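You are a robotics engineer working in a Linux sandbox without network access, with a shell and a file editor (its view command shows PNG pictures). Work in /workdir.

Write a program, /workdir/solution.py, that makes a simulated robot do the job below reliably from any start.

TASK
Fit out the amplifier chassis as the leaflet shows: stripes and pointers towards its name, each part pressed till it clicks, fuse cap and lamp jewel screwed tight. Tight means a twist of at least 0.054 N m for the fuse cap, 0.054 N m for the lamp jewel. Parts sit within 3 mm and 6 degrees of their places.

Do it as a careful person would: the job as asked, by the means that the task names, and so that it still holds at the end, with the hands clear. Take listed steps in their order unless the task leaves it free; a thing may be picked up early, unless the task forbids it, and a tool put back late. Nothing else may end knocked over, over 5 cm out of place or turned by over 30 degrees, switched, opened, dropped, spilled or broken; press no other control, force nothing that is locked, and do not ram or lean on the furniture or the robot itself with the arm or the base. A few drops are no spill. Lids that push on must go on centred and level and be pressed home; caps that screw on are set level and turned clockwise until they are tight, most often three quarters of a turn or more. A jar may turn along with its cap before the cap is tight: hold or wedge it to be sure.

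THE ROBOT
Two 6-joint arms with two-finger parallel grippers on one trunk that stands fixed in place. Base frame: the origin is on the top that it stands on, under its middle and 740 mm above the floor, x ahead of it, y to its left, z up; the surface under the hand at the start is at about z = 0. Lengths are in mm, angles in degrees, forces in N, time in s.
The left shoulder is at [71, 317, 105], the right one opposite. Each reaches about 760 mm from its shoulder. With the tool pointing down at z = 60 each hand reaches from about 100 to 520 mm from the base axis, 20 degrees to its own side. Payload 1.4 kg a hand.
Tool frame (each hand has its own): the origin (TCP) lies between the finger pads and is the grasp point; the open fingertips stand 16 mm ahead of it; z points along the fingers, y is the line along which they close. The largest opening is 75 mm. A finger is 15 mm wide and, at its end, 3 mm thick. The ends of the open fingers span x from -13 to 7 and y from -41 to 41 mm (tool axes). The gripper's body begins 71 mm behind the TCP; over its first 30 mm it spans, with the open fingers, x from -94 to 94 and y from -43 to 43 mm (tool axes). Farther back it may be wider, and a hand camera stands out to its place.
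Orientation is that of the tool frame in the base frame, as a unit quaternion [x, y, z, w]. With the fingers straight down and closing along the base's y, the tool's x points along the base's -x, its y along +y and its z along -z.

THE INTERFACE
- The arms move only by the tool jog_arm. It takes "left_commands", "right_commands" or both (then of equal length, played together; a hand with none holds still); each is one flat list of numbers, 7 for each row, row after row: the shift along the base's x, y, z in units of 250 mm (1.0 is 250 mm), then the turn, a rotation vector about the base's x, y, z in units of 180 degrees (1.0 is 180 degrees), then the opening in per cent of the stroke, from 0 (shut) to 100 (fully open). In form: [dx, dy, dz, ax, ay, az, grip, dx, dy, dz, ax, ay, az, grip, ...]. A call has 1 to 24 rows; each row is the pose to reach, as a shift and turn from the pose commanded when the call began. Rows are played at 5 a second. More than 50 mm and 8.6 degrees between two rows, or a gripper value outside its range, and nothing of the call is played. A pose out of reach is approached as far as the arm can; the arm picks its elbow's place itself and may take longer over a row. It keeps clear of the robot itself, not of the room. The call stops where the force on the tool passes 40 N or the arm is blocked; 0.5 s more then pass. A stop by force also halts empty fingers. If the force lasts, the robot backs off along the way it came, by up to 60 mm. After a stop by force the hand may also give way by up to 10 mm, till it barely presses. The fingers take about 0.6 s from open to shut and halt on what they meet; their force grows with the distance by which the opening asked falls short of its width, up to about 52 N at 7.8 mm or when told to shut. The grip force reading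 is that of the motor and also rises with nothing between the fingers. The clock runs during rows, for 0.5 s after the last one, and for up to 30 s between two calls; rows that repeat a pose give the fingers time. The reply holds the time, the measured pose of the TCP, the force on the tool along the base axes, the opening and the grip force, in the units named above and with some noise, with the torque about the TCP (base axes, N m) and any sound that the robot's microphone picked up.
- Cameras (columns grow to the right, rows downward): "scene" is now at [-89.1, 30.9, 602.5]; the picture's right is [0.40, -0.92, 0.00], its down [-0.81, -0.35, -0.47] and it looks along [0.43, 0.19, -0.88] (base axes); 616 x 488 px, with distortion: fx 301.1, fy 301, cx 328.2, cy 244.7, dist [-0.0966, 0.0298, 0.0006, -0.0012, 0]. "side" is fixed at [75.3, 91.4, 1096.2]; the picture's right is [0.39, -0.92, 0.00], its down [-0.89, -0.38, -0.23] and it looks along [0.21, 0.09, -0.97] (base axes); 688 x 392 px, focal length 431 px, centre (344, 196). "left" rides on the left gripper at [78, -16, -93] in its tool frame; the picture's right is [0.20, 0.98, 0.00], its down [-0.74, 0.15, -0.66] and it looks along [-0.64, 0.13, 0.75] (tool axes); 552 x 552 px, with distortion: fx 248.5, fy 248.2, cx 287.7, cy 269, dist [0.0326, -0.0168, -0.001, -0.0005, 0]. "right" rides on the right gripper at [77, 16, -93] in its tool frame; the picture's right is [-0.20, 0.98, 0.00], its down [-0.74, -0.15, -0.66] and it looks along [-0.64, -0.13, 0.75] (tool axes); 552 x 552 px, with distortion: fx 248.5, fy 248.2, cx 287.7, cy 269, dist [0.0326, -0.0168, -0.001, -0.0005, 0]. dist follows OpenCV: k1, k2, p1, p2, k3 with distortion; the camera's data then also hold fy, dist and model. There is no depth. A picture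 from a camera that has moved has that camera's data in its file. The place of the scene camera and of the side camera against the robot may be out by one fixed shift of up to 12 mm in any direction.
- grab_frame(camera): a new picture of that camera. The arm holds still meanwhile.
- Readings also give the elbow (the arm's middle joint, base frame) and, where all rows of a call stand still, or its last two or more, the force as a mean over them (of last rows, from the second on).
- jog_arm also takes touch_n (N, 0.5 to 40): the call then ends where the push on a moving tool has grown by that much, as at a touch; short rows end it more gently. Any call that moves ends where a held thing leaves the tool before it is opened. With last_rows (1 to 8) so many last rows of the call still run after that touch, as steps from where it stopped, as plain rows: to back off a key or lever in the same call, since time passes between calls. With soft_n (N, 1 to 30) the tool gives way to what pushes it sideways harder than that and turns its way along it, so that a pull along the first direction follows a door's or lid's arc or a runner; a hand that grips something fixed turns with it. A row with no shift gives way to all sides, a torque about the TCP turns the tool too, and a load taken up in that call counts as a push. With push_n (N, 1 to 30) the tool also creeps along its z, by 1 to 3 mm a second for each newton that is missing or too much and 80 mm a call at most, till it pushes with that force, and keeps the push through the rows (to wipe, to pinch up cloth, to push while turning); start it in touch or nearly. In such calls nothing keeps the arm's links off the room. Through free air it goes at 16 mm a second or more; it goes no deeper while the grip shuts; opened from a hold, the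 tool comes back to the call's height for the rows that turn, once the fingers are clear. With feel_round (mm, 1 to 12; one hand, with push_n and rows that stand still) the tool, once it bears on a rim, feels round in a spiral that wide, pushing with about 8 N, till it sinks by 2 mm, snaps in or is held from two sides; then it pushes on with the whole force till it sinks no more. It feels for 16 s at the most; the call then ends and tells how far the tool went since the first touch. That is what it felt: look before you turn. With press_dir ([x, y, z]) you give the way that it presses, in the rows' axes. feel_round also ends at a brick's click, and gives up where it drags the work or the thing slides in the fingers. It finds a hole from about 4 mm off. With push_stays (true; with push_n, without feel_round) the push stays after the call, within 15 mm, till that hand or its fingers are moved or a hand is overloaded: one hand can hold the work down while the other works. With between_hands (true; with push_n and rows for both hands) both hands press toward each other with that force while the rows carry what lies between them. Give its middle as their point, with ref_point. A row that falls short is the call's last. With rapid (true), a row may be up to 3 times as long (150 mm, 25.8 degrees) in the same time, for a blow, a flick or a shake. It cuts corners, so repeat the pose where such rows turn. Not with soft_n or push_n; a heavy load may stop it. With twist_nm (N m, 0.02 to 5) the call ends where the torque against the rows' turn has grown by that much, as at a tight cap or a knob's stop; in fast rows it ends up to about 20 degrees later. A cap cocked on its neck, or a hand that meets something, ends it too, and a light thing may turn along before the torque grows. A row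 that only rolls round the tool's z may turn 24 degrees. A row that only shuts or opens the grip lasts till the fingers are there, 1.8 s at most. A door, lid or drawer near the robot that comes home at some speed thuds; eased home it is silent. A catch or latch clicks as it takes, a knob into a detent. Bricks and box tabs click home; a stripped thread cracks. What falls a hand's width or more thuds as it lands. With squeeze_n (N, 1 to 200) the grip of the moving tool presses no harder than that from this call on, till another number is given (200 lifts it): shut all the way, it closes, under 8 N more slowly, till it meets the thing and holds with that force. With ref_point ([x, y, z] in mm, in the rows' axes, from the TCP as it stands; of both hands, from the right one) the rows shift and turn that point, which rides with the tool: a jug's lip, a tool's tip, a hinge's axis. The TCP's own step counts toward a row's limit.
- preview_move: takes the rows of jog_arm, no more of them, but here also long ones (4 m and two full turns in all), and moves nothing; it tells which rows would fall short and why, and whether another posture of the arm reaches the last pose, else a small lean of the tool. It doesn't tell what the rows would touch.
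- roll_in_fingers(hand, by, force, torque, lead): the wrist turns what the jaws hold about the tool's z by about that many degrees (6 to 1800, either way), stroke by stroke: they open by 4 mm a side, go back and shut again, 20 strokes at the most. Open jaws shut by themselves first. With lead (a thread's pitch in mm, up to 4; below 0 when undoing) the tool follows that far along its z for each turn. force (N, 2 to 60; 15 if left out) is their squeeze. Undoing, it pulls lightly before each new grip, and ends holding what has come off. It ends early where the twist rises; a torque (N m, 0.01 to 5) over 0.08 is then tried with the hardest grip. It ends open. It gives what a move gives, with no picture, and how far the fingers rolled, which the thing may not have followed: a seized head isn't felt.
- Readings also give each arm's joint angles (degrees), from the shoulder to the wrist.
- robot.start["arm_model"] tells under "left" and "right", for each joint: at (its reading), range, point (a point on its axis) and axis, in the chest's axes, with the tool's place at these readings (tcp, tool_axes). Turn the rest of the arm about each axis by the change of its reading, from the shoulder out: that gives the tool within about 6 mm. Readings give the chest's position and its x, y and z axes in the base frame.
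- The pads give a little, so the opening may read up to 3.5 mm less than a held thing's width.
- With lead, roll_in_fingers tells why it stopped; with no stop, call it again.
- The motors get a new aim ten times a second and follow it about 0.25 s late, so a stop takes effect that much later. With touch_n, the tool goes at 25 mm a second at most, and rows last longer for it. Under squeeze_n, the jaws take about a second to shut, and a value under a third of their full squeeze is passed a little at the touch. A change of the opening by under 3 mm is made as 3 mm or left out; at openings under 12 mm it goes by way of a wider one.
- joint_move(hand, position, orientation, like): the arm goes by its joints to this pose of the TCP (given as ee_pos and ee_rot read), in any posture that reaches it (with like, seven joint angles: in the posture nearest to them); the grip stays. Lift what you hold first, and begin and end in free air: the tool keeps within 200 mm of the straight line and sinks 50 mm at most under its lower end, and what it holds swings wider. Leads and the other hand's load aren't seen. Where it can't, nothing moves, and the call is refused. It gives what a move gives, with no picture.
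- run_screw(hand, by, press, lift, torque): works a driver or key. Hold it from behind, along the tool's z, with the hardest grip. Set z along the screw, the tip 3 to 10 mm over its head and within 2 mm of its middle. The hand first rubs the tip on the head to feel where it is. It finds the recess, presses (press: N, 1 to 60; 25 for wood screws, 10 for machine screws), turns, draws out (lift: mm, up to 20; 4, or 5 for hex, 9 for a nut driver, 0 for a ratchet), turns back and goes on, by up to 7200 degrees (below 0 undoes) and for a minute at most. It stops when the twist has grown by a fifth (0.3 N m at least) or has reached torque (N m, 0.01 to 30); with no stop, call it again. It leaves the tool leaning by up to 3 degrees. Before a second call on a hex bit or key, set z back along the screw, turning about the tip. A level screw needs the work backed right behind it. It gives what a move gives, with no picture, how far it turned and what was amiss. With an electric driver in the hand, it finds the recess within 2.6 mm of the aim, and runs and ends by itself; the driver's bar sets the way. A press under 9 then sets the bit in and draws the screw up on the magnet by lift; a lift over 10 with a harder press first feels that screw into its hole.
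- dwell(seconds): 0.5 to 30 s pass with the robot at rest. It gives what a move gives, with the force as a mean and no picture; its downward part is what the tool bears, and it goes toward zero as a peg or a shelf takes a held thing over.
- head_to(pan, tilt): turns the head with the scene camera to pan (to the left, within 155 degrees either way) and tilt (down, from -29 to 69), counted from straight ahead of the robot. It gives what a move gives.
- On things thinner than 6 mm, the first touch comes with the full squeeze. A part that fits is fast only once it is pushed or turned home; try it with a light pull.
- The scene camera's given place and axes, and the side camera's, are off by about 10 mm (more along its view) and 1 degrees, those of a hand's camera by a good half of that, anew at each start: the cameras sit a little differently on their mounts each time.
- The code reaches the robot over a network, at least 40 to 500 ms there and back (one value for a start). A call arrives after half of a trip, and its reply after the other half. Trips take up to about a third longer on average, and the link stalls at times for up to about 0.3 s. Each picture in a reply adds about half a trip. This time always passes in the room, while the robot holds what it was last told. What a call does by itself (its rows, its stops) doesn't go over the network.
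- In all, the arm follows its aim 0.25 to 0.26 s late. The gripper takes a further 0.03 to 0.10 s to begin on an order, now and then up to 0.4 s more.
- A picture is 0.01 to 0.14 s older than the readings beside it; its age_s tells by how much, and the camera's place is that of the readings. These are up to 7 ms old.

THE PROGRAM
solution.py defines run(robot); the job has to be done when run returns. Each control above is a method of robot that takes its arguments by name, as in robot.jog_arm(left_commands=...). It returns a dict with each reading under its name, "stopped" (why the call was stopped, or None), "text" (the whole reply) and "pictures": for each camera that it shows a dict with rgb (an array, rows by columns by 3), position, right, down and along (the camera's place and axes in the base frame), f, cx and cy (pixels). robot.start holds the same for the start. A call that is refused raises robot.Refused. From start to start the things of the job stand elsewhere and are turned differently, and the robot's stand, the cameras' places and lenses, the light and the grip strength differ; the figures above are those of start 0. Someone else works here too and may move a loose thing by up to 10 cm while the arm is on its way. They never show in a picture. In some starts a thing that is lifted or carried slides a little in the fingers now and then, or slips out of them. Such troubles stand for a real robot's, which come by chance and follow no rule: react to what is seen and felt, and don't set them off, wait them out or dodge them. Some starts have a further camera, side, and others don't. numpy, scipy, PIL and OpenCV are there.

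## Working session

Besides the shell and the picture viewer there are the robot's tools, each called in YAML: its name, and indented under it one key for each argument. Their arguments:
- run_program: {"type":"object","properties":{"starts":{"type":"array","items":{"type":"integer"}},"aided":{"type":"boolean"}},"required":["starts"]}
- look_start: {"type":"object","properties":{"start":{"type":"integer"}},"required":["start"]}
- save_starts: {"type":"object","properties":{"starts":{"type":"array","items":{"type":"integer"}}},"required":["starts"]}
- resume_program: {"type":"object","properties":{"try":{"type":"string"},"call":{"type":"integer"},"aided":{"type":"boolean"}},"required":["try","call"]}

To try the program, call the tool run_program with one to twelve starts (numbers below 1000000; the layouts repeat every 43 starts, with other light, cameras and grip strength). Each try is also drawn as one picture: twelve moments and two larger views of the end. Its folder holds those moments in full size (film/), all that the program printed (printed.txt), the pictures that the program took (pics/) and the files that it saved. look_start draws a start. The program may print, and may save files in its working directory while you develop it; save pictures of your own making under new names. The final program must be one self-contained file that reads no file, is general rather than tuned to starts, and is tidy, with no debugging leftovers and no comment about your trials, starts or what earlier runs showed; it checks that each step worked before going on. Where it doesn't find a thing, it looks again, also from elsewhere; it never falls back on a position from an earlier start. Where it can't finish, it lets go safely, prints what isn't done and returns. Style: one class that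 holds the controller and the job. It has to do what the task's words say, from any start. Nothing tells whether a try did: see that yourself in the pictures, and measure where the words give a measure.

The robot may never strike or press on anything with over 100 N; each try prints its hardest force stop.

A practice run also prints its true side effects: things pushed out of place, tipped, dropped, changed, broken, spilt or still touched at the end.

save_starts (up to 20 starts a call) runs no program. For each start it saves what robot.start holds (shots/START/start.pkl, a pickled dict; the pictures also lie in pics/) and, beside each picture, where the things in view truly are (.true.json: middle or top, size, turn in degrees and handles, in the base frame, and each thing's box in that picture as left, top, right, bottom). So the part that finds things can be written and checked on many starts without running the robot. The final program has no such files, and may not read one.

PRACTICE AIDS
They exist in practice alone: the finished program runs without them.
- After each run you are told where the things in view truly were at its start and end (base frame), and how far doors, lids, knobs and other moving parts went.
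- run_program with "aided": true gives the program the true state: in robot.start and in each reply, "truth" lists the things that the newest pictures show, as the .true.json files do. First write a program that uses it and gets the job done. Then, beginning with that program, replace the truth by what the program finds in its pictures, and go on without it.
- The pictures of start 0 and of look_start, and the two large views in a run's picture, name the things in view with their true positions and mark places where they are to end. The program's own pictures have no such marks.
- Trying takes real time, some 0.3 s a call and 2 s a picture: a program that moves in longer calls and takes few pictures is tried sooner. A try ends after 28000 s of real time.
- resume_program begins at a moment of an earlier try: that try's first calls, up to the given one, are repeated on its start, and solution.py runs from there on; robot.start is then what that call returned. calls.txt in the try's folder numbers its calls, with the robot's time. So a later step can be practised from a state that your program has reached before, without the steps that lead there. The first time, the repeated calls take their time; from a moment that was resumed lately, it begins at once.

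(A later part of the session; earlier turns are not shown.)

```bash
cd /workdir; sed -n 308,385p src/c_math.py; cat src/e_plan.py
```

```text
    for low, high, normal in zip(profile, profile[1:], normals):
        cosine = normal @ (low - [0, eye[2]]) / (normal[0] * distance + 1e-9)
        if abs(cosine) < 1:
            count = int(np.linalg.norm(high - low) / pitch) + 1
            line = low + (high - low) * (np.arange(count)[:, None] + 0.5) / count
            for angle in towards + np.arccos(cosine) * np.array([-1, 1]):
                plane = np.array([(np.cos(angle), np.sin(angle), 0), (0, 0, 1)])
                points.append(line @ plane)
                tangents.append(np.tile(unit(high - low) @ plane, (count, 1)))
    return np.vstack(points), np.vstack(tangents)


def stripe_outline(kind, pitch=1.5):
    """Points and tangents of the edges of a part's stripe or pointer."""
    line = spread_along([(-radius, 0, height) for radius, height in kind.stripe], pitch)
    middles, along, across = (line[1:] + line[:-1]) / 2, unit(np.diff(line, axis=0)), np.array([0, 1.0, 0])
    ends = [end + share * kind.stripe_width * across for end in line[[0, -1]] for share in (-0.25, 0, 0.25)]
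    points = np.vstack([middles - across * kind.stripe_width / 2, middles + across * kind.stripe_width / 2, ends])
    return points, np.vstack([along, along, np.tile(across, (6, 1))])


def behind_body(kind, points, eye):
    """Which points on a part, in its frame, the part itself hides."""
    rays = points[:, None] + unit(eye - points)[:, None] * np.geomspace(1.5, 70, 16)[:, None]
    return inside_body(kind.profile, rays, -0.3).any(1)


def map_cells(points):
    cells = np.rint((np.nan_to_num(points[..., :2]) - MAP_CORNER) / MAP_CELL).astype(np.int32)
    return cells[..., 0].clip(0, MAP_SHAPE[0] - 1) * MAP_SHAPE[1] + cells[..., 1].clip(0, MAP_SHAPE[1] - 1)


def height_layers(clouds):
    """For each margin, the height above which a point is that far clear of the table and of all the clouds."""
    heights = np.zeros(MAP_SHAPE, np.float32)
    for cloud in clouds:
        np.maximum.at(heights.reshape(-1), map_cells(cloud), cloud[:, 2].astype(np.float32))
    layers = [heights]
    for growth in np.diff(MARGINS):
        size = 2 * round(growth / MAP_CELL) + 1
        layers.append(cv2.dilate(layers[-1], cv2.getStructuringElement(cv2.MORPH_ELLIPSE, (size, size))) + float(growth))
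    return np.array(layers).reshape(len(MARGINS), -1)


def clearance(layers, poses, points):
    """For each pose, the largest margin that all the points keep when it carries them; below 0 if they sink in."""
    shape, poses = poses.shape[:-2], poses.reshape(-1, 4, 4).astype(np.float32)
    result = np.empty(len(poses))
    for first in range(0, len(poses), 1000):
        chunk = poses[first:first + 1000]
        placed = np.asarray(points, np.float32) @ np.swapaxes(chunk[:, :3, :3], 1, 2) + chunk[:, None, :3, 3]
        cells, heights = map_cells(placed), placed[..., 2]
        found = np.minimum((heights - layers[0][cells]).min(1), 0)
        clear = np.flatnonzero(found >= 0)
        for margin, layer in zip(MARGINS[1:], layers[1:]):
            clear = clear[(heights[clear] >= layer[cells[clear]]).all(1)]
            found[clear] = margin
        result[first:first + 1000] = found
    return np.nan_to_num(result, nan=-99.0).reshape(shape)


def make_shape(profile, rims):
    radii, heights = np.transpose(profile)
    return SimpleNamespace(profile=profile, rims=rims, radius=radii.max(), height=heights.max(),
                           cloud=turned_points(profile, 1.3), hull=turned_points(profile, 11))


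def with_fixture(kind, fixture, top):
    """The shape of a part together with the socket or holder that it stands in, up to a height."""
    radii, heights = np.transpose(kind.profile)
    low, radius = top - fixture.kind.height, fixture.kind.radius
    profile = ((0, low), (radius, low), (radius, top), (np.interp(top, heights, radii), top),
               *(point for point in kind.profile if point[1] > top))
    return SimpleNamespace(profile=profile, rims=(low, top, *kind.rims))


def paint_dabs(kind):
    """Where a kind's colours show and where not: towards the eye, aside, height, tint, share of the score."""

    # ------------------------------------------------------------ keeping clear

    def furniture(self):
        """Clouds of points on all that stands on the table apart from the parts."""
        clouds = [carry(self.chassis, box_points(*box, top, top, 1.3)) for *box, top in FURNITURE]
        leaflet = box_points(185, 345, -330, 220, 0, 0, 1.3)
        leaflet[:, 2] = np.minimum((leaflet[:, 0] - 175) * 2.2, 280) - CHASSIS_TOP
        clouds.append(carry(self.chassis, leaflet))
        for spot in self.seats + self.holders:
            if spot.fixture:
                clouds.append(carry(self.fixture_pose(spot), spot.fixture.kind.cloud))
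        for tray in map(self.place, HANDS):
            x, y = TRAY_HALF
            floor = box_points(-x, x, -y, y, TRAY_FLOOR, TRAY_FLOOR, 1.3)
            floor[(np.abs(floor[:, :2]) > (x - 7, y - 7)).any(1), 2] = TRAY_RIM
            clouds.append(carry(tray, floor))
        clouds.append(turned_points([(55, 700), (0, 700)], 1.3))
        return clouds

    def obstacles(self, hand, without=()):
        """Height layers of everything that this hand must keep clear of."""
        clouds = self.furniture()
        for other, base in self.base.items():
            radius, height = (62, 150) if other == hand else (100, 450)
            clouds.append(turned_points([(radius, height), (0, height)], 1.3) + [*base[:2], 0])
            clouds.append(box_points(-45, 45, -110, 110, 8, 8, 1.3) + [*base[:2], 0])
        for part in self.parts:
            if part.pose is not None and all(part is not other for other in (*without, *self.held.values())):
                clouds.append(carry(part.pose, part.kind.cloud))
        clouds += self.unseen
        return height_layers(clouds)

    def hand_points(self, hand):
        """Points on the hand and on what it holds, in the tool frame."""
        part = self.held[hand]
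        if part is None:
            return gripper_points(self.opening[hand])
        return np.vstack([gripper_points(self.reply[hand + "_opening"]), carry(part.in_hand, part.kind.hull)])

    def route(self, hand, goal, layers):
        """Joint angles along a way to a goal that keeps well clear, or None."""
        start, points = self.aimed_joints(hand), self.hand_points(hand)
        ends = clearance(layers, self.true_tool(hand, np.array([start, goal])), points)
        low, high = self.limits[hand]
        best = (np.inf, None, -99)
        for count, wildness in ((1, 0.0), (60, 0.5), (120, 1.0), (240, 1.6), (300, 1.0), (300, 2.2)):
            lift = np.array([0, -14, -4, -4, 0, 0]) * self.rng.uniform(0, 2, (count, 2, 1))
            noise = self.rng.normal(size=(count, 2, 6)) * [4, 4, 9, 9, 4, 8]
            shares = np.sort(self.rng.uniform(-0.3, 1.3, (count, 2, 1)).clip(0, 1), 1)
            vias = np.clip(start + shares * (goal - start) + wildness * (lift + noise), low + 3, high - 3)
            vias[..., 2] = np.maximum(vias[..., 2], 36)
            paths = np.concatenate([np.tile(start, (count, 1, 1)), vias, np.tile(goal, (count, 1, 1))], 1)
            steps = np.diff(paths, axis=1)
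            share = (np.arange(12)[:, None] + 0.5) / 12
            room = clearance(layers, self.true_tool(hand, paths[:, :3, None] + steps[:, :, None] * share), points)
            lengths = np.linalg.norm(steps * [6, 6, 5, 4, 3, 1.5], axis=-1)
            risk = np.where(room < 0, 200 - 10 * room, (1 - room / MARGINS[-1]) ** 2 * 30)
            costs = ((lengths + 5) * (1 + risk.mean(-1))).sum(1)
            k = costs.argmin()
            if costs[k] < best[0]:
                best = (costs[k], paths[k, 1:], room[k].min())
            if best[2] >= (MARGINS[-1] if count == 1 else min(20, *ends)):
                break
        return best[1] if best[2] >= min(4, *ends) else None

    def travel(self, hand, goal, layers=None):
        """Takes the arm through free air to these joint angles, the other arm out of its way."""
        other = self.other(hand)
        if not np.isfinite(goal).all():
            raise Setback(f"the {hand} arm does not reach that far")
        if not np.array_equal(goal, PARKED) and not self.is_parked(other):
            self.travel(other, PARKED)
        path = self.route(hand, goal, self.obstacles(hand) if layers is None else layers)
        if path is None:
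            raise Setback(f"no free way for the {hand} arm")
        self.follow(hand, path, 35)

    def is_parked(self, hand):
        return np.abs(self.joints(hand) - PARKED).max() < 5

    def other(self, hand):
        return next(other for other in HANDS if other != hand)

    def rise(self, hand, height):
        """Lifts the hand straight up, as far as the arm reaches."""
        start = self.true_tool(hand, self.aimed_joints(hand))
        goals = shift(0, 0, np.linspace(0, height, 13)) @ start
        within = np.cumprod(self.joint_room(hand, self.joints_for(hand, goals[1:])) > 0.5).sum()
        if within:
            self.glide(hand, goals[within])

    def back_out(self, hand):
        """Draws the hand straight out of a tight place: up, or if it is empty also back along its fingers."""
        start = self.true_tool(hand, self.aimed_joints(hand))
        ways = unit([0, 0, 1] - np.outer([0] if self.held[hand] else [0, 1, 9], start[:3, 2]))
        goals = shift(*np.multiply.outer(ways.T, np.arange(0, 90, 6))) @ start
        room = clearance(self.obstacles(hand), goals, self.hand_points(hand)).clip(None, 10)
        within = np.cumprod(self.joint_room(hand, self.joints_for(hand, goals)) > 0.5, 1)
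        room = np.where(within, room, room[:, :1] - 1)
        way = room.sum(1).argmax()
        if room[way].argmax():
            self.glide(hand, goals[way, room[way].argmax()], 8)

    def look_at(self, hand, point, distance, earlier=(), without=(), side=None):
        """Takes a view of a point from about this distance: from a given side, or from elsewhere than the earlier views."""
        count = 5000
        uniform = lambda low, high: self.rng.uniform(low, high, count)
        swing = heading(np.asarray(point) - self.base[hand])
        tools = (turn("z", swing + uniform(-25, 25)) @ turn("y", 180 - uniform(-10, 50)) @ turn("x", uniform(-25, 25))
                 @ turn("z", uniform(-110, 110)))
        ranges = distance * uniform(0.85, 1.0) ** self.rng.choice([1, -1, -4], count)
        aside = uniform(-1, 1)
        sights = (turn("y", -uniform(8, 30)) @ turn("x", 15 * aside))[:, :3, 2] * ranges[:, None]
        mount = self.camera_mount(hand)[:3, 3]
        tools[:, :3, 3] = point - np.einsum("nij,nj->ni", tools[:, :3, :3], mount + sights)
        joints = self.joints_for(hand, tools)
        usable = self.joint_room(hand, joints) > 3
        tools, joints, ranges, aside = tools[usable], joints[usable], ranges[usable], aside[usable]
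        layers = self.obstacles(hand)
        room = clearance(layers, tools, self.hand_points(hand))
        rays = unit(carry(tools, [mount])[:, 0] - point)
        line = point + rays[:, None] * np.linspace(25, distance * 0.8, 20)[:, None]
        blocking = self.obstacles(hand, without)[2] if without else layers[2]
        apart = lambda way: np.degrees(np.arccos((rays @ unit(way)).clip(-1, 1)))
        cost = (((apart([0, 0, 1]) - 28 if side is None else apart(side)) / 12) ** 2 + (np.log(ranges / distance) / 0.2) ** 2
                + 0.5 * aside ** 2 + (MARGINS[-1] - room) / 5 + (line[..., 2] < blocking[map_cells(line)]).sum(1)
                + np.linalg.norm((joints - self.joints(hand)) * [1, 1, 1, 1, 1, 0.5], axis=1) / 60)
        for view in earlier:
            cost += (12 if side is None else 3) * np.exp(-(apart(view.pose[:3, 3] - point) / 28) ** 2)
        cost[room < 14] = np.inf
        if not np.isfinite(cost).any():
            raise Setback(f"the {hand} camera finds no place to look from")
        self.travel(hand, joints[cost.argmin()], layers)
        self.take_reply(self.robot.dwell(seconds=0.5))
        return self.steady_view(hand)
```

```bash
cd /workdir; cat src/f_see.py
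```

```text
    # ------------------------------------------------------------ placing the cameras

    def make_view(self, picture):
        axes = Rotation.from_matrix(np.array([picture["right"], picture["down"], picture["along"]]).T)
        pose = shift(*picture["position"])
        pose[:3, :3] = axes.as_matrix()
        rgb = np.asarray(picture["rgb"], np.float32)
        return SimpleNamespace(
            pose=pose, rgb=rgb, grey=rgb.mean(2), gradients=gradients(rgb), free=np.ones(rgb.shape[:2], np.float32),
            focal=np.array([picture["f"], picture.get("fy", picture["f"])]), fixes={}, marks=0,
            centre=np.array([picture["cx"], picture["cy"]]), dist=picture.get("dist", np.zeros(5)))

    def grab(self, camera):
        return self.make_view(self.robot.grab_frame(camera=camera)["pictures"][camera])

    def hand_view(self, hand):
        """A picture from a hand's camera, placed by the arm's readings and calibration."""
        view = self.grab(hand)
        self.mount.setdefault(hand, inverse(self.read[hand]) @ view.pose)
        self.read[hand] = view.pose @ inverse(self.mount[hand])
        view.hand, view.joints, view.opening = hand, self.joints(hand), self.reply[hand + "_opening"]
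        self.place_view(view)
        if hand not in self.finger_fix and self.held[hand] is None:
            self.fit_fingers(view)
        self.mask_gripper(view)
        view.grey_level = self.grey_level(view)
        return view

    def steady_view(self, hand):
        """A view from the resting hand, placed exactly by the chassis and the trays where it shows them."""
        view = self.hand_view(hand)
        self.anchor(view)
        return view

    def grey_level(self, view):
        """The colour that the trays' grey has in a view, as its exposure changes from picture to picture."""
        def shown(name, half_x, half_y, height):
            points = carry(self.place(name), level_grid((0, 0, height), half_x, half_y, 10).reshape(-1, 3))
            return sample(view.rgb, project(view, points[in_sight(view, points) & ~self.behind_chassis(view, points)])) + 1

        floors = np.vstack([shown(side, 110, 110, TRAY_FLOOR) for side in HANDS])
        greys = self.greys[view.hand]
        if len(floors) > 50:
            greys.append(np.median(floors, 0))
        usual = np.median(greys, 0) if greys else np.full(3, 110.0)
        levels = np.concatenate([floors[:, 1], shown("chassis", 100, 140, 0.5)[:, 1] / CHASSIS_SHADE])
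        return (usual * (np.median(levels) / usual[1] if len(levels) > 30 else 1)).astype(np.float32)

    def anchor(self, view):
        """Finds the landmarks in a view and improves the calibration by them."""
        known = sum(fix.hand == view.hand for fix in self.fixes)
        spread = np.repeat([(14, 3), (6, 1.2), (4, 0.8), (3, 0.6), (2, 0.4)][min(known, 4)], 3)
        if known < 4:
            self.sight_chassis(view, spread)
        self.fix_by_marks(view, spread, 4.0)
        self.fix_by_marks(view, spread, 2.0)
        if known or view.fixes:
            for side in HANDS:
                self.fix_by_tray(view, side, spread)
        if view.fixes:
            self.note_fixes(view)
            self.calibrate()
        self.place_view(view)

    def anchor_again(self, views):
        """Goes over earlier views once more, now that the calibration tells closely where their landmarks are."""
        spread = np.repeat((2, 0.4), 3)
        self.fixes = [fix for fix in self.fixes if not any(fix.joints is view.joints for view in views)]
        for view in views:
            view.fixes = {}
            self.place_view(view)
            self.fix_by_marks(view, spread, 4.0)
            self.fix_by_marks(view, spread, 2.0)
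            for side in HANDS:
                self.fix_by_tray(view, side, spread)
            if view.fixes:
                self.note_fixes(view)
        self.calibrate()
        for view in views:
            self.place_view(view)

    def place_view(self, view):
        """Sets the pose of a view from the arm's readings and from the landmarks found in it."""
        tool, mount = self.true_tool(view.hand, view.joints), self.camera_mount(view.hand)
        information, pull = np.diag(WOBBLE ** -2.0), np.zeros(6)
        for index, (seen, known) in view.fixes.items():
            information = information + known
            pull += known @ to_step(inverse(tool) @ self.places[index] @ seen @ inverse(mount))
        view.wobble = to_pose(np.linalg.solve(information, pull))
        view.tool = tool @ view.wobble
        view.pose = view.tool @ mount

    def finger_lines(self, hand, opening):
        for outline, side in zip(FINGER_OUTLINES, (HANDS[hand], -HANDS[hand])):
            yield side, (outline + [0, opening / 2, 0]) * [1, side, 1]

    def mask_gripper(self, view):
        """Marks the pixels that the gripper leaves free."""
        shapes = [[(x, y, z) for x in (8, -62) for y in (-65, 65) for z in (-63, -130)]]
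        for side, line in self.finger_lines(view.hand, view.opening):
            root = (FINGER_ROOT + [0, view.opening / 2, 0]) * [1, side, 1]
            shapes += [line[1:6], np.vstack([line[:2], line[5:], root])]
        for corners in shapes:
            pixels = np.round(project(view, carry(view.tool, corners))).astype(np.int32)
            cv2.fillConvexPoly(view.free, cv2.convexHull(pixels), 0)
        view.free = cv2.erode(view.free, np.ones((5, 5)), borderValue=0)

    def fit_fingers(self, view):
        """Finds from the open fingers' outline how the camera truly sits on the hand."""
        points, tangents = [], []
        for side, line in self.finger_lines(view.hand, view.opening):
            for a, b in zip(line, line[1:]):
                count = max(3, int(np.linalg.norm(b - a) / 2))
                points += list(a + (b - a) * (np.arange(count)[:, None] + 0.5) / count)
                tangents += [unit(b - a) * side] * count
        nominal = view.pose @ inverse(self.mount[view.hand])
        step, information, support = fit_outline(
            lambda step: [(view, nominal @ to_pose(step), np.array(points), np.array(tangents), np.ones(len(points)))],
            CALIBRATION_SPREAD[6:12], (30, 12, 4, 2.5))
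        if support > 0.5:
            self.finger_fix[view.hand] = step, np.linalg.cholesky(information + 1e-6 * np.eye(6)).T
            self.calibration[view.hand][6:12] = step
            self.place_view(view)

    def mark_scores(self, view, reach):
        """For each mark in sight: its place and how well the picture matches it at shifts of up to a reach."""
        for (_, place, width, height), (picture, mask) in zip(MARKS, self.mark_pictures):
            area = carry(self.chassis, level_grid(place, height / 2 + 1.5, width / 2 + 1, 3).reshape(-1, 3))
            if not in_sight(view, area).all():
                continue
            half_x, half_y = (np.array(picture.shape) // 2 + round(reach / MARK_PITCH)) * MARK_PITCH
            patch = sample(view.grey, project(view, carry(self.chassis, level_grid(place, half_x, half_y, MARK_PITCH))))
            scores = cv2.matchTemplate(patch, picture, cv2.TM_CCOEFF_NORMED, mask=mask)
            yield np.array(place, float), np.nan_to_num(scores, posinf=0, neginf=0).clip(-1, 1)

    def sight_chassis(self, view, spread):
        """Turns and shifts a view roughly to where it must be to show the marks as it does."""
        reach = round(3 * spread[0] + 12 * spread[3])
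        found = list(self.mark_scores(view, reach))
        if len(found) < 5:
            return
        places = np.array([place for place, _ in found])
        tables = [cv2.GaussianBlur(cv2.dilate(scores.clip(0.3) ** 2, np.ones((5, 5))), (0, 0), 2) for _, scores in found]
        eye = inverse(self.chassis) @ view.pose

        def score(steps):
            rays = carry(eye @ inverse(to_pose(steps)) @ inverse(eye), places) - eye[:3, 3]
            gaps = eye[:3, 3] + rays * ((places[:, 2] - eye[2, 3]) / rays[..., 2])[..., None] - places
            cells = (reach - gaps[..., 1::-1]) / MARK_PITCH
            return sum(sample(table, cells[:, k]) for k, table in enumerate(tables))

        view.pose = view.pose @ to_pose(search(score, spread, 8, 12000))
        view.tool = view.pose @ inverse(self.camera_mount(view.hand))

    def fix_by_marks(self, view, spread, reach):
        """Places a view exactly by the names and sockets of the chassis."""
        places, pixels = [], []
        for place, scores in self.mark_scores(view, reach):
            row, column = np.unravel_index(scores.argmax(), scores.shape)
            if scores[row, column] > 0.7 and 0 < row < len(scores) - 1 and 0 < column < len(scores) - 1:
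                cell = np.array([row + peak_offset(*scores[row - 1:row + 2, column]),
                                 column + peak_offset(*scores[row, column - 1:column + 2])])
                places.append(place)
                pixels.append(project(view, carry(self.chassis, [place + [*(reach - cell * MARK_PITCH), 0]]))[0])
        view.marks = 0
        view.fixes.pop(self.landmark["chassis"], None)
        if len(places) < 2:
            return self.place_view(view)
        points, start, mount = carry(self.chassis, places), view.tool, self.camera_mount(view.hand)

        def misses(step):
            view.tool = start @ to_pose(step)
            view.pose = view.tool @ mount
            return (project(view, points) - pixels).ravel() / 0.15

        step = np.zeros(6)
        for scale in (30, 10, 4, 2, 2):
            gaps = misses(step)
            slopes = np.array([misses(step + 0.01 * e) - gaps for e in np.eye(6)]).T / 0.01
            weights = np.repeat(1 / (1 + (gaps.reshape(-1, 2) ** 2).sum(1) / scale ** 2), 2)
            information = slopes.T * weights @ slopes
            step -= np.linalg.solve(information + np.diag(spread ** -2.0), slopes.T @ (weights * gaps) + step / spread ** 2)
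        view.marks = int((np.linalg.norm(misses(step).reshape(-1, 2), axis=1) < 4).sum())
        if view.marks >= (2 if spread[0] <= 2 else 5):
            view.fixes[self.landmark["chassis"]] = inverse(self.chassis) @ view.pose, information
        else:
            self.place_view(view)

    def fix_by_tray(self, view, side, spread):
        """Finds where a view stands to a tray by the tray's grey edge against the wood."""
        index = self.landmark[side]
        sightings = sum(index in fix.indices for fix in self.fixes)
        spread = spread + np.repeat((0, 0) if sightings > 1 else (4, 0.5), 3)
        in_tool = inverse(view.tool) @ self.places[index]
        points, tangents = tray_outline(carry(inverse(self.places[index]), view.pose[None, :3, 3])[0])
        placed = carry(self.places[index], points)
        shown = in_sight(view, placed) & ~self.behind_chassis(view, placed)
        shown &= np.linalg.norm(placed - view.pose[:3, 3], axis=1) < 450
        if shown.sum() < 45:
            return
        red, _, blue = cv2.split(cv2.GaussianBlur(view.rgb / view.grey_level, (0, 0), 0.6))
        greyest = cv2.erode(np.log((red + 0.1) / (blue + 0.1)), np.ones((9, 9)))[..., None]
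        warmth = SimpleNamespace(**vars(view))
        warmth.gradients = [slope * (greyest < 0.17) for slope in gradients(160 * (red - blue))]
        points, tangents = carry(in_tool, points[shown]), tangents[shown] @ in_tool[:3, :3].T
        step, information, support = fit_outline(
            lambda step: [(warmth, view.tool @ to_pose(step), points, tangents, -np.ones(len(points)))],
            spread, (6 * spread[0], 6, 3, 2.5))
        if support > 0.56:
            view.fixes[index] = inverse(view.tool @ to_pose(step) @ in_tool) @ view.pose, information * 0.5

    def behind_chassis(self, view, points):
        line = carry(inverse(self.chassis), np.linspace(points, view.pose[:3, 3], 60)[1:])
        return np.any([(line > (x0, y0, -99)).all(-1) & (line < (x1, y1, top)).all(-1)
                       for x0, x1, y0, y1, top in FURNITURE], (0, 1))

    def note_fixes(self, view):
        """Keeps for the calibration how a view stood to its landmarks; all of them share the arm's wobble."""
        indices = (list(view.fixes) * 3)[:3]
        blocks = [view.fixes[index][1] * (k < len(view.fixes)) for k, index in enumerate(indices)]
        stacked = np.vstack(blocks)
        information = block_diag(*blocks) - stacked @ np.linalg.solve(sum(blocks) + np.diag(WOBBLE ** -2.0), stacked.T)
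        values, vectors = np.linalg.eigh(information)
        self.fixes.append(SimpleNamespace(
            hand=view.hand, joints=view.joints, indices=indices, seen=[view.fixes[index][0] for index in indices],
            root=(vectors * np.sqrt(values.clip(0))).T))

    def calibrate(self):
        """Fits both arms' errors and the landmarks' places to all the views that show landmarks."""
        start = np.array(self.places)
        fixes = {hand: [np.array([getattr(fix, key) for fix in self.fixes if fix.hand == hand])
                        for key in ("joints", "indices", "seen", "root")] for hand in HANDS}
        size = 2 * len(CALIBRATION_MEAN)

        def misses(x):
            moves = x[size:].reshape(-1, 3)
            places = start @ shift(moves[:, 0], moves[:, 1], 0) @ turn("z", moves[:, 2])
            self.places = list(places)
            rows = [(moves / [30, 30, 4]).ravel()]
            for hand, calibration in zip(HANDS, x[:size].reshape(2, -1)):
                self.calibration[hand] = calibration.copy()
                rows.append((calibration - CALIBRATION_MEAN) / CALIBRATION_SPREAD)
                if hand in self.finger_fix:
                    step, root = self.finger_fix[hand]
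                    rows.append(root @ (calibration[6:12] - step))
                joints, indices, seen, roots = fixes[hand]
                if len(joints):
                    tools = places[indices] @ seen @ inverse(self.camera_mount(hand))
                    gaps = small_step(inverse(self.true_tool(hand, joints))[:, None] @ tools)
                    rows.append(np.einsum("nij,nj->ni", roots, gaps.reshape(-1, 18)).ravel())
            return np.concatenate(rows)

        guess = np.concatenate([*self.calibration.values(), np.zeros(3 * len(start))])
        return misses(least_squares(misses, guess, loss="soft_l1", f_scale=2.0, max_nfev=8, ftol=1e-3, x_scale="jac").x)

    def set_landmark(self, name, pose):
        self.landmark[name] = len(self.places)
        self.places.append(pose)

    def find_chassis(self, view):
        """How well a picture of the scene camera shows the chassis, and the chassis' rough pose in it."""
        pitch = 3.0
        grid = level_grid((330, 0, CHASSIS_TOP + 14), 330, 720, pitch)
        ground = np.log(sample(view.rgb, project(view, grid)).min(2) + 20)
        ground -= cv2.GaussianBlur(ground, (0, 0), 8)
        plan = level_grid(0, 114, 150, pitch)
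        window = np.ones(plan.shape[:2], np.float32)
        contrast = np.sqrt(cv2.matchTemplate(ground ** 2, window, cv2.TM_CCORR) + 0.01 * window.size)
        best = (-1, None)
        for yaw in range(-44, 45, 2):
            local = carry(turn("z", -yaw), plan)
            drawn = np.zeros(plan.shape[:2], np.float32)
            for name, place, width, height in MARKS:
                gap = local[..., :2] - place[:2]
                if name in PIN_RINGS:
                    drawn += np.linalg.norm(gap, axis=-1) < width * 0.8
                else:
                    drawn += 0.4 * (np.abs(gap) < (height / 2, width / 2)).all(-1)
            drawn = cv2.GaussianBlur(drawn, (0, 0), 1) - cv2.GaussianBlur(drawn, (0, 0), 8)
            _, score, _, (column, row) = cv2.minMaxLoc(
                cv2.matchTemplate(ground, drawn, cv2.TM_CCOEFF) / np.linalg.norm(drawn) / contrast)
            if score > best[0]:
                x, y, _ = grid[row + len(plan) // 2, column + plan.shape[1] // 2]
                best = (score, shift(x, y, CHASSIS_TOP) @ turn("z", yaw))
        return best
```

```bash
cd /workdir; cat src/g_find.py
```

```text
    # ------------------------------------------------------------ measuring a part

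    def hidden(self, view, points, part):
        """Which of these points lie outside a view, or behind the hand, the chassis or another part."""
        eye = view.pose[:3, 3]
        pixels = project(view, points)
        hidden = ((pixels < 3) | (pixels > np.array(view.grey.shape[::-1]) - 4)).any(1)
        hidden |= self.behind_chassis(view, points)
        distances = np.linalg.norm(points - eye, axis=1, keepdims=True)
        steps = np.arange(70, 165, 2.5)
        rays = eye + ((points - eye) / distances)[:, None] * steps[:, None]
        hidden |= (inside_gripper(view.opening, carry(inverse(view.tool), rays)) & (steps < distances - 3)).any(1)
        rays = np.linspace(points, eye, 50)[1:]
        for other in self.parts:
            if other is not part and other.pose is not None:
                local = carry(inverse(other.pose), rays)
                if np.hypot(local[::2, ::8, 0], local[::2, ::8, 1]).min(initial=99) < 35:
                    hidden |= inside_body(other.kind.profile, local, 1.0).any(0)
        return hidden

    def part_outline(self, view, part, pose, shape, striped=False):
        """Points and tangents of the edges that a part at this pose shows in a view, in the part's frame."""
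        eye = carry(inverse(pose), view.pose[None, :3, 3])[0]
        points, tangents = body_outline(shape, eye)
        if striped:
            points, tangents = (np.vstack(pair) for pair in zip((points, tangents), stripe_outline(part.kind)))
        shown = ~behind_body(shape, points, eye) & ~self.hidden(view, carry(pose, points), part)
        if shape is part.kind:
            shown &= points[:, 2] >= part.sunk - 1
        return points[shown], tangents[shown]

    def shape_of(self, part):
        """The shape that a part shows where it stands: with the holder or socket, if it sticks in one."""
        if part.spot and part.kind.holder:
            fixture = part.spot.fixture
            return with_fixture(part.kind, fixture, self.fixture_pose(part.spot)[2, 3] + fixture.kind.height - part.foot)
        return part.kind

    def fit_part(self, part, pose, views, spread, frame=None, shape=None, striped=False, reaches=(10, 4, 2)):
        """Lays a part's outline on the edges of the views, moving it within a spread about a frame.

        Returns its pose and the share of its outline that lies on an edge."""
        frame = pose if frame is None else frame
        within = inverse(frame) @ pose

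        def outlines(step):
            moved = frame @ to_pose(step)
            for view in views:
                points, tangents = self.part_outline(view, part, moved @ within, shape or part.kind, striped)
                yield view, moved, carry(within, points), tangents @ within[:3, :3].T, np.zeros(len(points))

        step, _, support = fit_outline(outlines, np.array(spread, float), reaches)
        return frame @ to_pose(step) @ within, support

    # ------------------------------------------------------------ finding a part

    def ground(self, points):
        """Height of the table, of a tray's floor or of the chassis' top under these points."""
        heights = np.zeros(points.shape[:-1])
        for name, half, top in (("left", TRAY_HALF, TRAY_FLOOR), ("right", TRAY_HALF, TRAY_FLOOR),
                                ("chassis", FURNITURE[0][1:4:2], CHASSIS_TOP)):
            heights[(np.abs(carry(inverse(self.place(name)), points)[..., :2]) < half).all(-1)] = top
        return heights

    def prepare(self, views, part):
        """Prepares views for a part: their tints, and the pixels that nothing else accounts for."""
        shapes = [carry(other.pose, other.kind.hull) for other in self.parts if other is not part and other.pose is not None]
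        shapes += [carry(self.chassis, box_points(*box, 0, top, 30)) for *box, top in FURNITURE[1:3]]
        shapes += [turned_points([(62, 0), (62, 150)], 30) + [*base[:2], 0] for base in self.base.values()]
        box, lid = (carry(self.chassis, box_points(*FURNITURE[0][:4], low, 0, 30)) for low in (-CHASSIS_TOP, 0))
        for view in views:
            if not hasattr(view, "tints"):
                view.tints = tints(view.rgb / view.grey_level)
            view.open = np.ones_like(view.free)
            for shape, value in ((box, 0), (lid, 1), *((shape, 0) for shape in shapes)):
                ahead = shape[(shape - view.pose[:3, 3]) @ view.pose[:3, 2] > 10]
                if len(ahead):
                    cv2.fillConvexPoly(view.open, cv2.convexHull(np.round(project(view, ahead)).astype(np.int32)), value)
            view.open *= view.free

    def paint_scores(self, kind, poses, views):
        """How well the views show a kind's colours on it, and not beside it, at each of these poses (up to 1)."""
        feet, axes = poses[:, None, :3, 3].astype(np.float32), poses[:, None, :3, 2].astype(np.float32)
        front, aside, height, tint, share = kind.dabs.T
        total, seen = 0.0, 0.0
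        for view in views:
            across = unit(np.cross(axes, view.pose[:3, 3].astype(np.float32) - feet))
            points = feet + front[:, None] * np.cross(across, axes) + aside[:, None] * across + height[:, None] * axes
            column, row = np.moveaxis(np.rint(project(view, points)).astype(np.int32), -1, 0)
            row, column = row.clip(0, len(view.open) - 1), column.clip(0, view.open.shape[1] - 1)
            total += view.tints[tint.astype(int), row, column] * view.open[row, column]
            seen += view.open[row, column]
        return (total + 0.12) / (seen + 0.3) @ share

    def candidates(self, part, views, centre, reach):
        """The few poses round a place, upright or lying, at which the views show a part's colours best."""
        kind = part.kind
        spots = level_grid([*centre[:2], 0], reach, reach, 4).reshape(-1, 3)
        poses = [shift(*spots[:, :2].T, self.ground(spots))]
        spots = level_grid([*centre[:2], 0], reach, reach, 4 + kind.radius / 3).reshape(-1, 3)
        lying = turn("z", np.arange(0, 360, 15)) @ turn("y", 90) @ shift(0, 0, -kind.height / 2)
        poses.append((shift(*spots[:, :2].T, self.ground(spots) + kind.radius)[:, None] @ lying).reshape(-1, 4, 4))
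        for group, spread in zip(poses, ((4, 4, 1, 1, 1, 0), (5, 5, 5, 10, 10, 0))):
            scores = np.concatenate([self.paint_scores(kind, chunk, views) for chunk in np.array_split(group, 8)])
            middles = carry(group, [(0, 0, kind.height / 2)])[:, 0]
            for _ in range(3):
                best = scores.argmax()
                if scores[best] < 0.25:
                    break
                frame, down = group[best] @ shift(0, 0, kind.height / 2), shift(0, 0, -kind.height / 2)
                step = search(lambda steps: self.paint_scores(kind, frame @ to_pose(steps) @ down, views)
                              - 0.004 * ((steps / np.add(spread, 1e-9)) ** 2).sum(1), np.array(spread), 4, 600)
                yield frame @ to_pose(step) @ down
                alike = group[:, :3, 2] @ group[best, :3, 2] > 0
                scores[alike & (np.linalg.norm(middles - middles[best], axis=1) < kind.height / 2 + 5)] = -1

    def judge(self, part, pose, views):
        """A part's pose fitted to the views, how well they show its colours there, and how much of its outline."""
        kind = part.kind
        level = lambda pose: shift(*carry(pose, [(0, 0, kind.height / 2)])[0]) @ turn("z", heading(pose[:3, 2]))
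        if is_upright(pose):
            pose, _ = self.fit_part(part, pose, views, (2.5, 2.5, 0.2, 0.1, 0.1, 0), level(pose), self.shape_of(part))
        else:
            if len(views) > 1:
                pose, free = self.fit_part(part, pose, views, (3, 3, 3, 0, 4, 4), level(pose))
                flat = level(pose)
                flat[2, 3] = self.ground(flat[None, :3, 3])[0]
                ends = [(0, 0, 0), (0, 0, kind.height)]
                if np.abs(carry(flat @ kind.lying, ends) - carry(pose, ends)).max() < 8:
                    flat, support = self.fit_part(part, flat @ kind.lying, views, (3, 3, 0.2, 0, 0.2, 4), level(pose))
                    pose = flat if support > free - 0.05 else pose
            pose, _ = self.fit_part(part, pose, views, (3, 3, 0.2, 0, 0.2, 4), level(pose))
        counts = [len(self.part_outline(view, part, pose, kind)[0]) for view in views]
        supports = [self.fit_part(part, pose, [view], (1, 1, 1, 0.3, 0.3, 0.3), level(pose), reaches=(4, 2))[1] for view in views]
        support = np.dot(counts, supports) / (sum(counts) + 10)
        return pose, self.paint_scores(kind, pose[None], views)[0], support

    def stripe_scores(self, part, view, yaws):
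        """For each turn of a part: how well a view shows its stripe there, and how much of it the view could show."""
        kind = part.kind
        line = spread_along([(-radius, 0, height) for radius, height in kind.stripe], 2.5)[1:-1]
        lines = carry(turn("z", yaws), np.vstack([line + [0, k * (kind.stripe_width / 2 + 2), 0] for k in (0, -1, 1)]))
        middles = lines[:, :len(line)].reshape(-1, 3)
        eye = carry(inverse(part.pose), view.pose[None, :3, 3])[0]
        facing = ((unit(middles * [1, 1, 0]) * unit(eye - middles)).sum(1) > 0.1) | (middles[:, 2] > kind.height)
        shown = (facing & ~self.hidden(view, carry(part.pose, middles), part)).reshape(len(yaws), -1)
        values = sample(view.tints[TINTS.index(kind.stripe_tint)], project(view, carry(part.pose, lines)))
        on, left, right = np.split(values, 3, 1)
        return ((on - np.maximum(left, right)).clip(0) * shown).mean(1), shown.mean(1)

    def find_stripe(self, part, views):
        """Turns a part's pose to where the views show its stripe, or else to where they could not have shown it.

        The turn counts as known once a view has faced the stripe from near by."""
        kind, yaws = part.kind, np.arange(-180, 180, 3)
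        totals, shown = np.swapaxes([self.stripe_scores(part, view, yaws) for view in views], 0, 1)
        scores = np.convolve(np.tile(totals.sum(0) / (shown.sum(0) + 0.2), 3), [0.25, 0.5, 0.25], "same")[len(yaws):-len(yaws)]
        best = scores.argmax()
        if scores[best] < 0.22:
            part.turn_known &= shown[:, yaws == 0].max() < 0.7 or not self.faces(part, part.pose, views)
            if not part.turn_known:
                seen = np.convolve(np.tile(shown.sum(0), 3), np.ones(15) / 15, "same")[len(yaws):-len(yaws)]
                part.pose = part.pose @ turn("z", yaws[(seen + np.abs(yaws) / 900).argmin()])
            return
        pose = part.pose @ turn("z", yaws[best])
        facing = self.faces(part, pose, [view for view, total in zip(views, totals) if total[best] > 0.15])
        if facing:
            fits = [self.fit_part(part, pose, [view], (0.3, 0.3, 0, 0, 0, 4), None, self.shape_of(part), True, (3, 2))[0] for view in facing]
            yaw = np.median([heading((inverse(pose) @ fit)[:3, 0]) for fit in fits]) + yaws[best]
            part.pose = part.pose @ turn("z", yaw / 3 if part.turn_known and abs(yaw) < 4 else yaw)
            part.turn_known = True
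        elif not part.turn_known or abs(yaws[best]) > 30:
            part.pose, part.turn_known = pose, False

    def faces(self, part, pose, views):
        """Those of the views that would look from near by at the stripe of a part with this pose."""
        eyes = [carry(inverse(pose), view.pose[None, :3, 3])[0] for view in views]
        on_top = part.kind.stripe[-1][0] == 0
        return [view for view, eye in zip(views, eyes) if np.linalg.norm(eye) < 280 and (on_top or abs(heading(-eye)) < 45)]

    def inspect(self, part):
        """Looks at a standing part from the side where its stripe is thought to be, till its turn is known."""
        views = []
        while len(views) < 4 and not part.turn_known:
            stripe = carry(part.pose, [(0, 0, part.kind.stripe[0][1] + 10)])[0]
            views.append(self.look(stripe, 165, views, [part], unit(-part.pose[:3, 0] + [0, 0, 1.2])))
            if not self.measure(part, views):
                self.lose(part)
                raise Setback(f"a {part.kind.name} is not where it was")

    def measure(self, part, views):
        """Measures a resting part anew. False if the views don't show it where it was."""
        self.prepare(views, part)
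        start = part.pose
        if is_upright(start):
            start = shift(*(self.where(part.spot) if part.spot else start)[:2, 3], part.foot) @ turn("z", heading(start[:3, 0]))
        pose, paint, support = self.judge(part, start, views)
        if support + 0.3 * np.clip(paint, 0, 0.5) < 0.3:
            return False
        part.pose = start @ to_pose(to_step(inverse(start) @ pose) * (0.5 if part.spot else 1))
        if part.kind.stripe and is_upright(pose):
            self.find_stripe(part, views)
        return True

    def best_match(self, part, views, centre, reach, rejected=()):
        """The pose round a place at which the views show a part best, or None."""
        self.prepare(views, part)
        part.sunk, part.spot, best = 0, None, (0.85, None)
        for pose in self.candidates(part, views, centre, reach):
            if all(np.linalg.norm(pose[:3, 3] - other[:3, 3]) > 15 for other in rejected):
                pose, paint, support = self.judge(part, pose, views)
                sureness = min(paint + 1.6 * support, 5 * paint, 4.5 * support)
                best = max(best, (sureness, pose), key=lambda match: match[0])
        return best[1]

    def look(self, point, distance, earlier=(), without=(), side=None):
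        """A view of a point, by the nearer hand if it can."""
        nearer = min(HANDS, key=lambda hand: np.linalg.norm(self.base[hand] - point))
        for hand in (nearer, self.other(nearer)):
            try:
                self.set_opening(hand, OPEN)
                return self.look_at(hand, point, distance, earlier, without, side)
            except Setback as setback:
                last = setback
        raise last

    def lose(self, part):
        part.last, part.pose, part.turn_known = part.pose[:3, 3], None, False

    def locate(self, part, views=()):
        """Looks for a missing part, first round the place where it was last, then further and further away."""
        views, rejected = list(views), []
        rounds = [(0, 0)] * 2 + [radius * turn("z", angle)[:2, 0] for radius in (110, 220) for angle in range(90, 450, 60)]
        for offset in rounds:
            spot = part.last + [*offset, 0]
            spot[2] = self.ground(spot[None])[0] + 20
            self.unseen = [turned_points([(200, part.kind.height + 15), (0, part.kind.height + 15)], 1.3) + part.last * [1, 1, 0]]
            try:
                if views or np.any(offset):
                    match = self.best_match(part, views[-5:], part.last, 280, rejected)
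                    if match is not None and self.confirm(part, match):
                        return
                    rejected += [] if match is None else [match]
                for _ in range(1 if views else 2):
                    views.append(self.look(spot, 210, views[-2:]))
            except Setback:
                continue
            finally:
                self.unseen = []
        raise Setback(f"a {part.kind.name} is not to be found")

    def confirm(self, part, pose):
        """Takes two close views of where a part seems to be, and measures it if it is there."""
        part.pose, views = pose, []
        centre = middle(part)
        try:
            for _ in range(2):
                views.append(self.look(centre, 165, views, [part]))
        finally:
            part.pose = None
        part.pose = self.best_match(part, views, centre, 30)
        if part.pose is not None:
            self.note_support(part)
            if not self.measure(part, views):
                part.pose = None
        return part.pose is not None

    def note_support(self, part):
        """Notes from a part's pose whether it stands in a holder or a socket, and how high."""
        part.sunk, part.foot, part.spot, part.inspected = 0, self.ground(part.pose[None, :3, 3])[0], None, False
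        for spot in self.seats + self.holders:
            gap = self.where(spot)[:3, 3] - part.pose[:3, 3]
            if suits(spot, part) and is_upright(part.pose) and np.linalg.norm(gap[:2]) < 5:
                rest = part.kind.rest if spot.final else 0
                part.sunk, part.foot, part.spot = spot.sunk - rest, self.where(spot)[2, 3] + rest, spot
```

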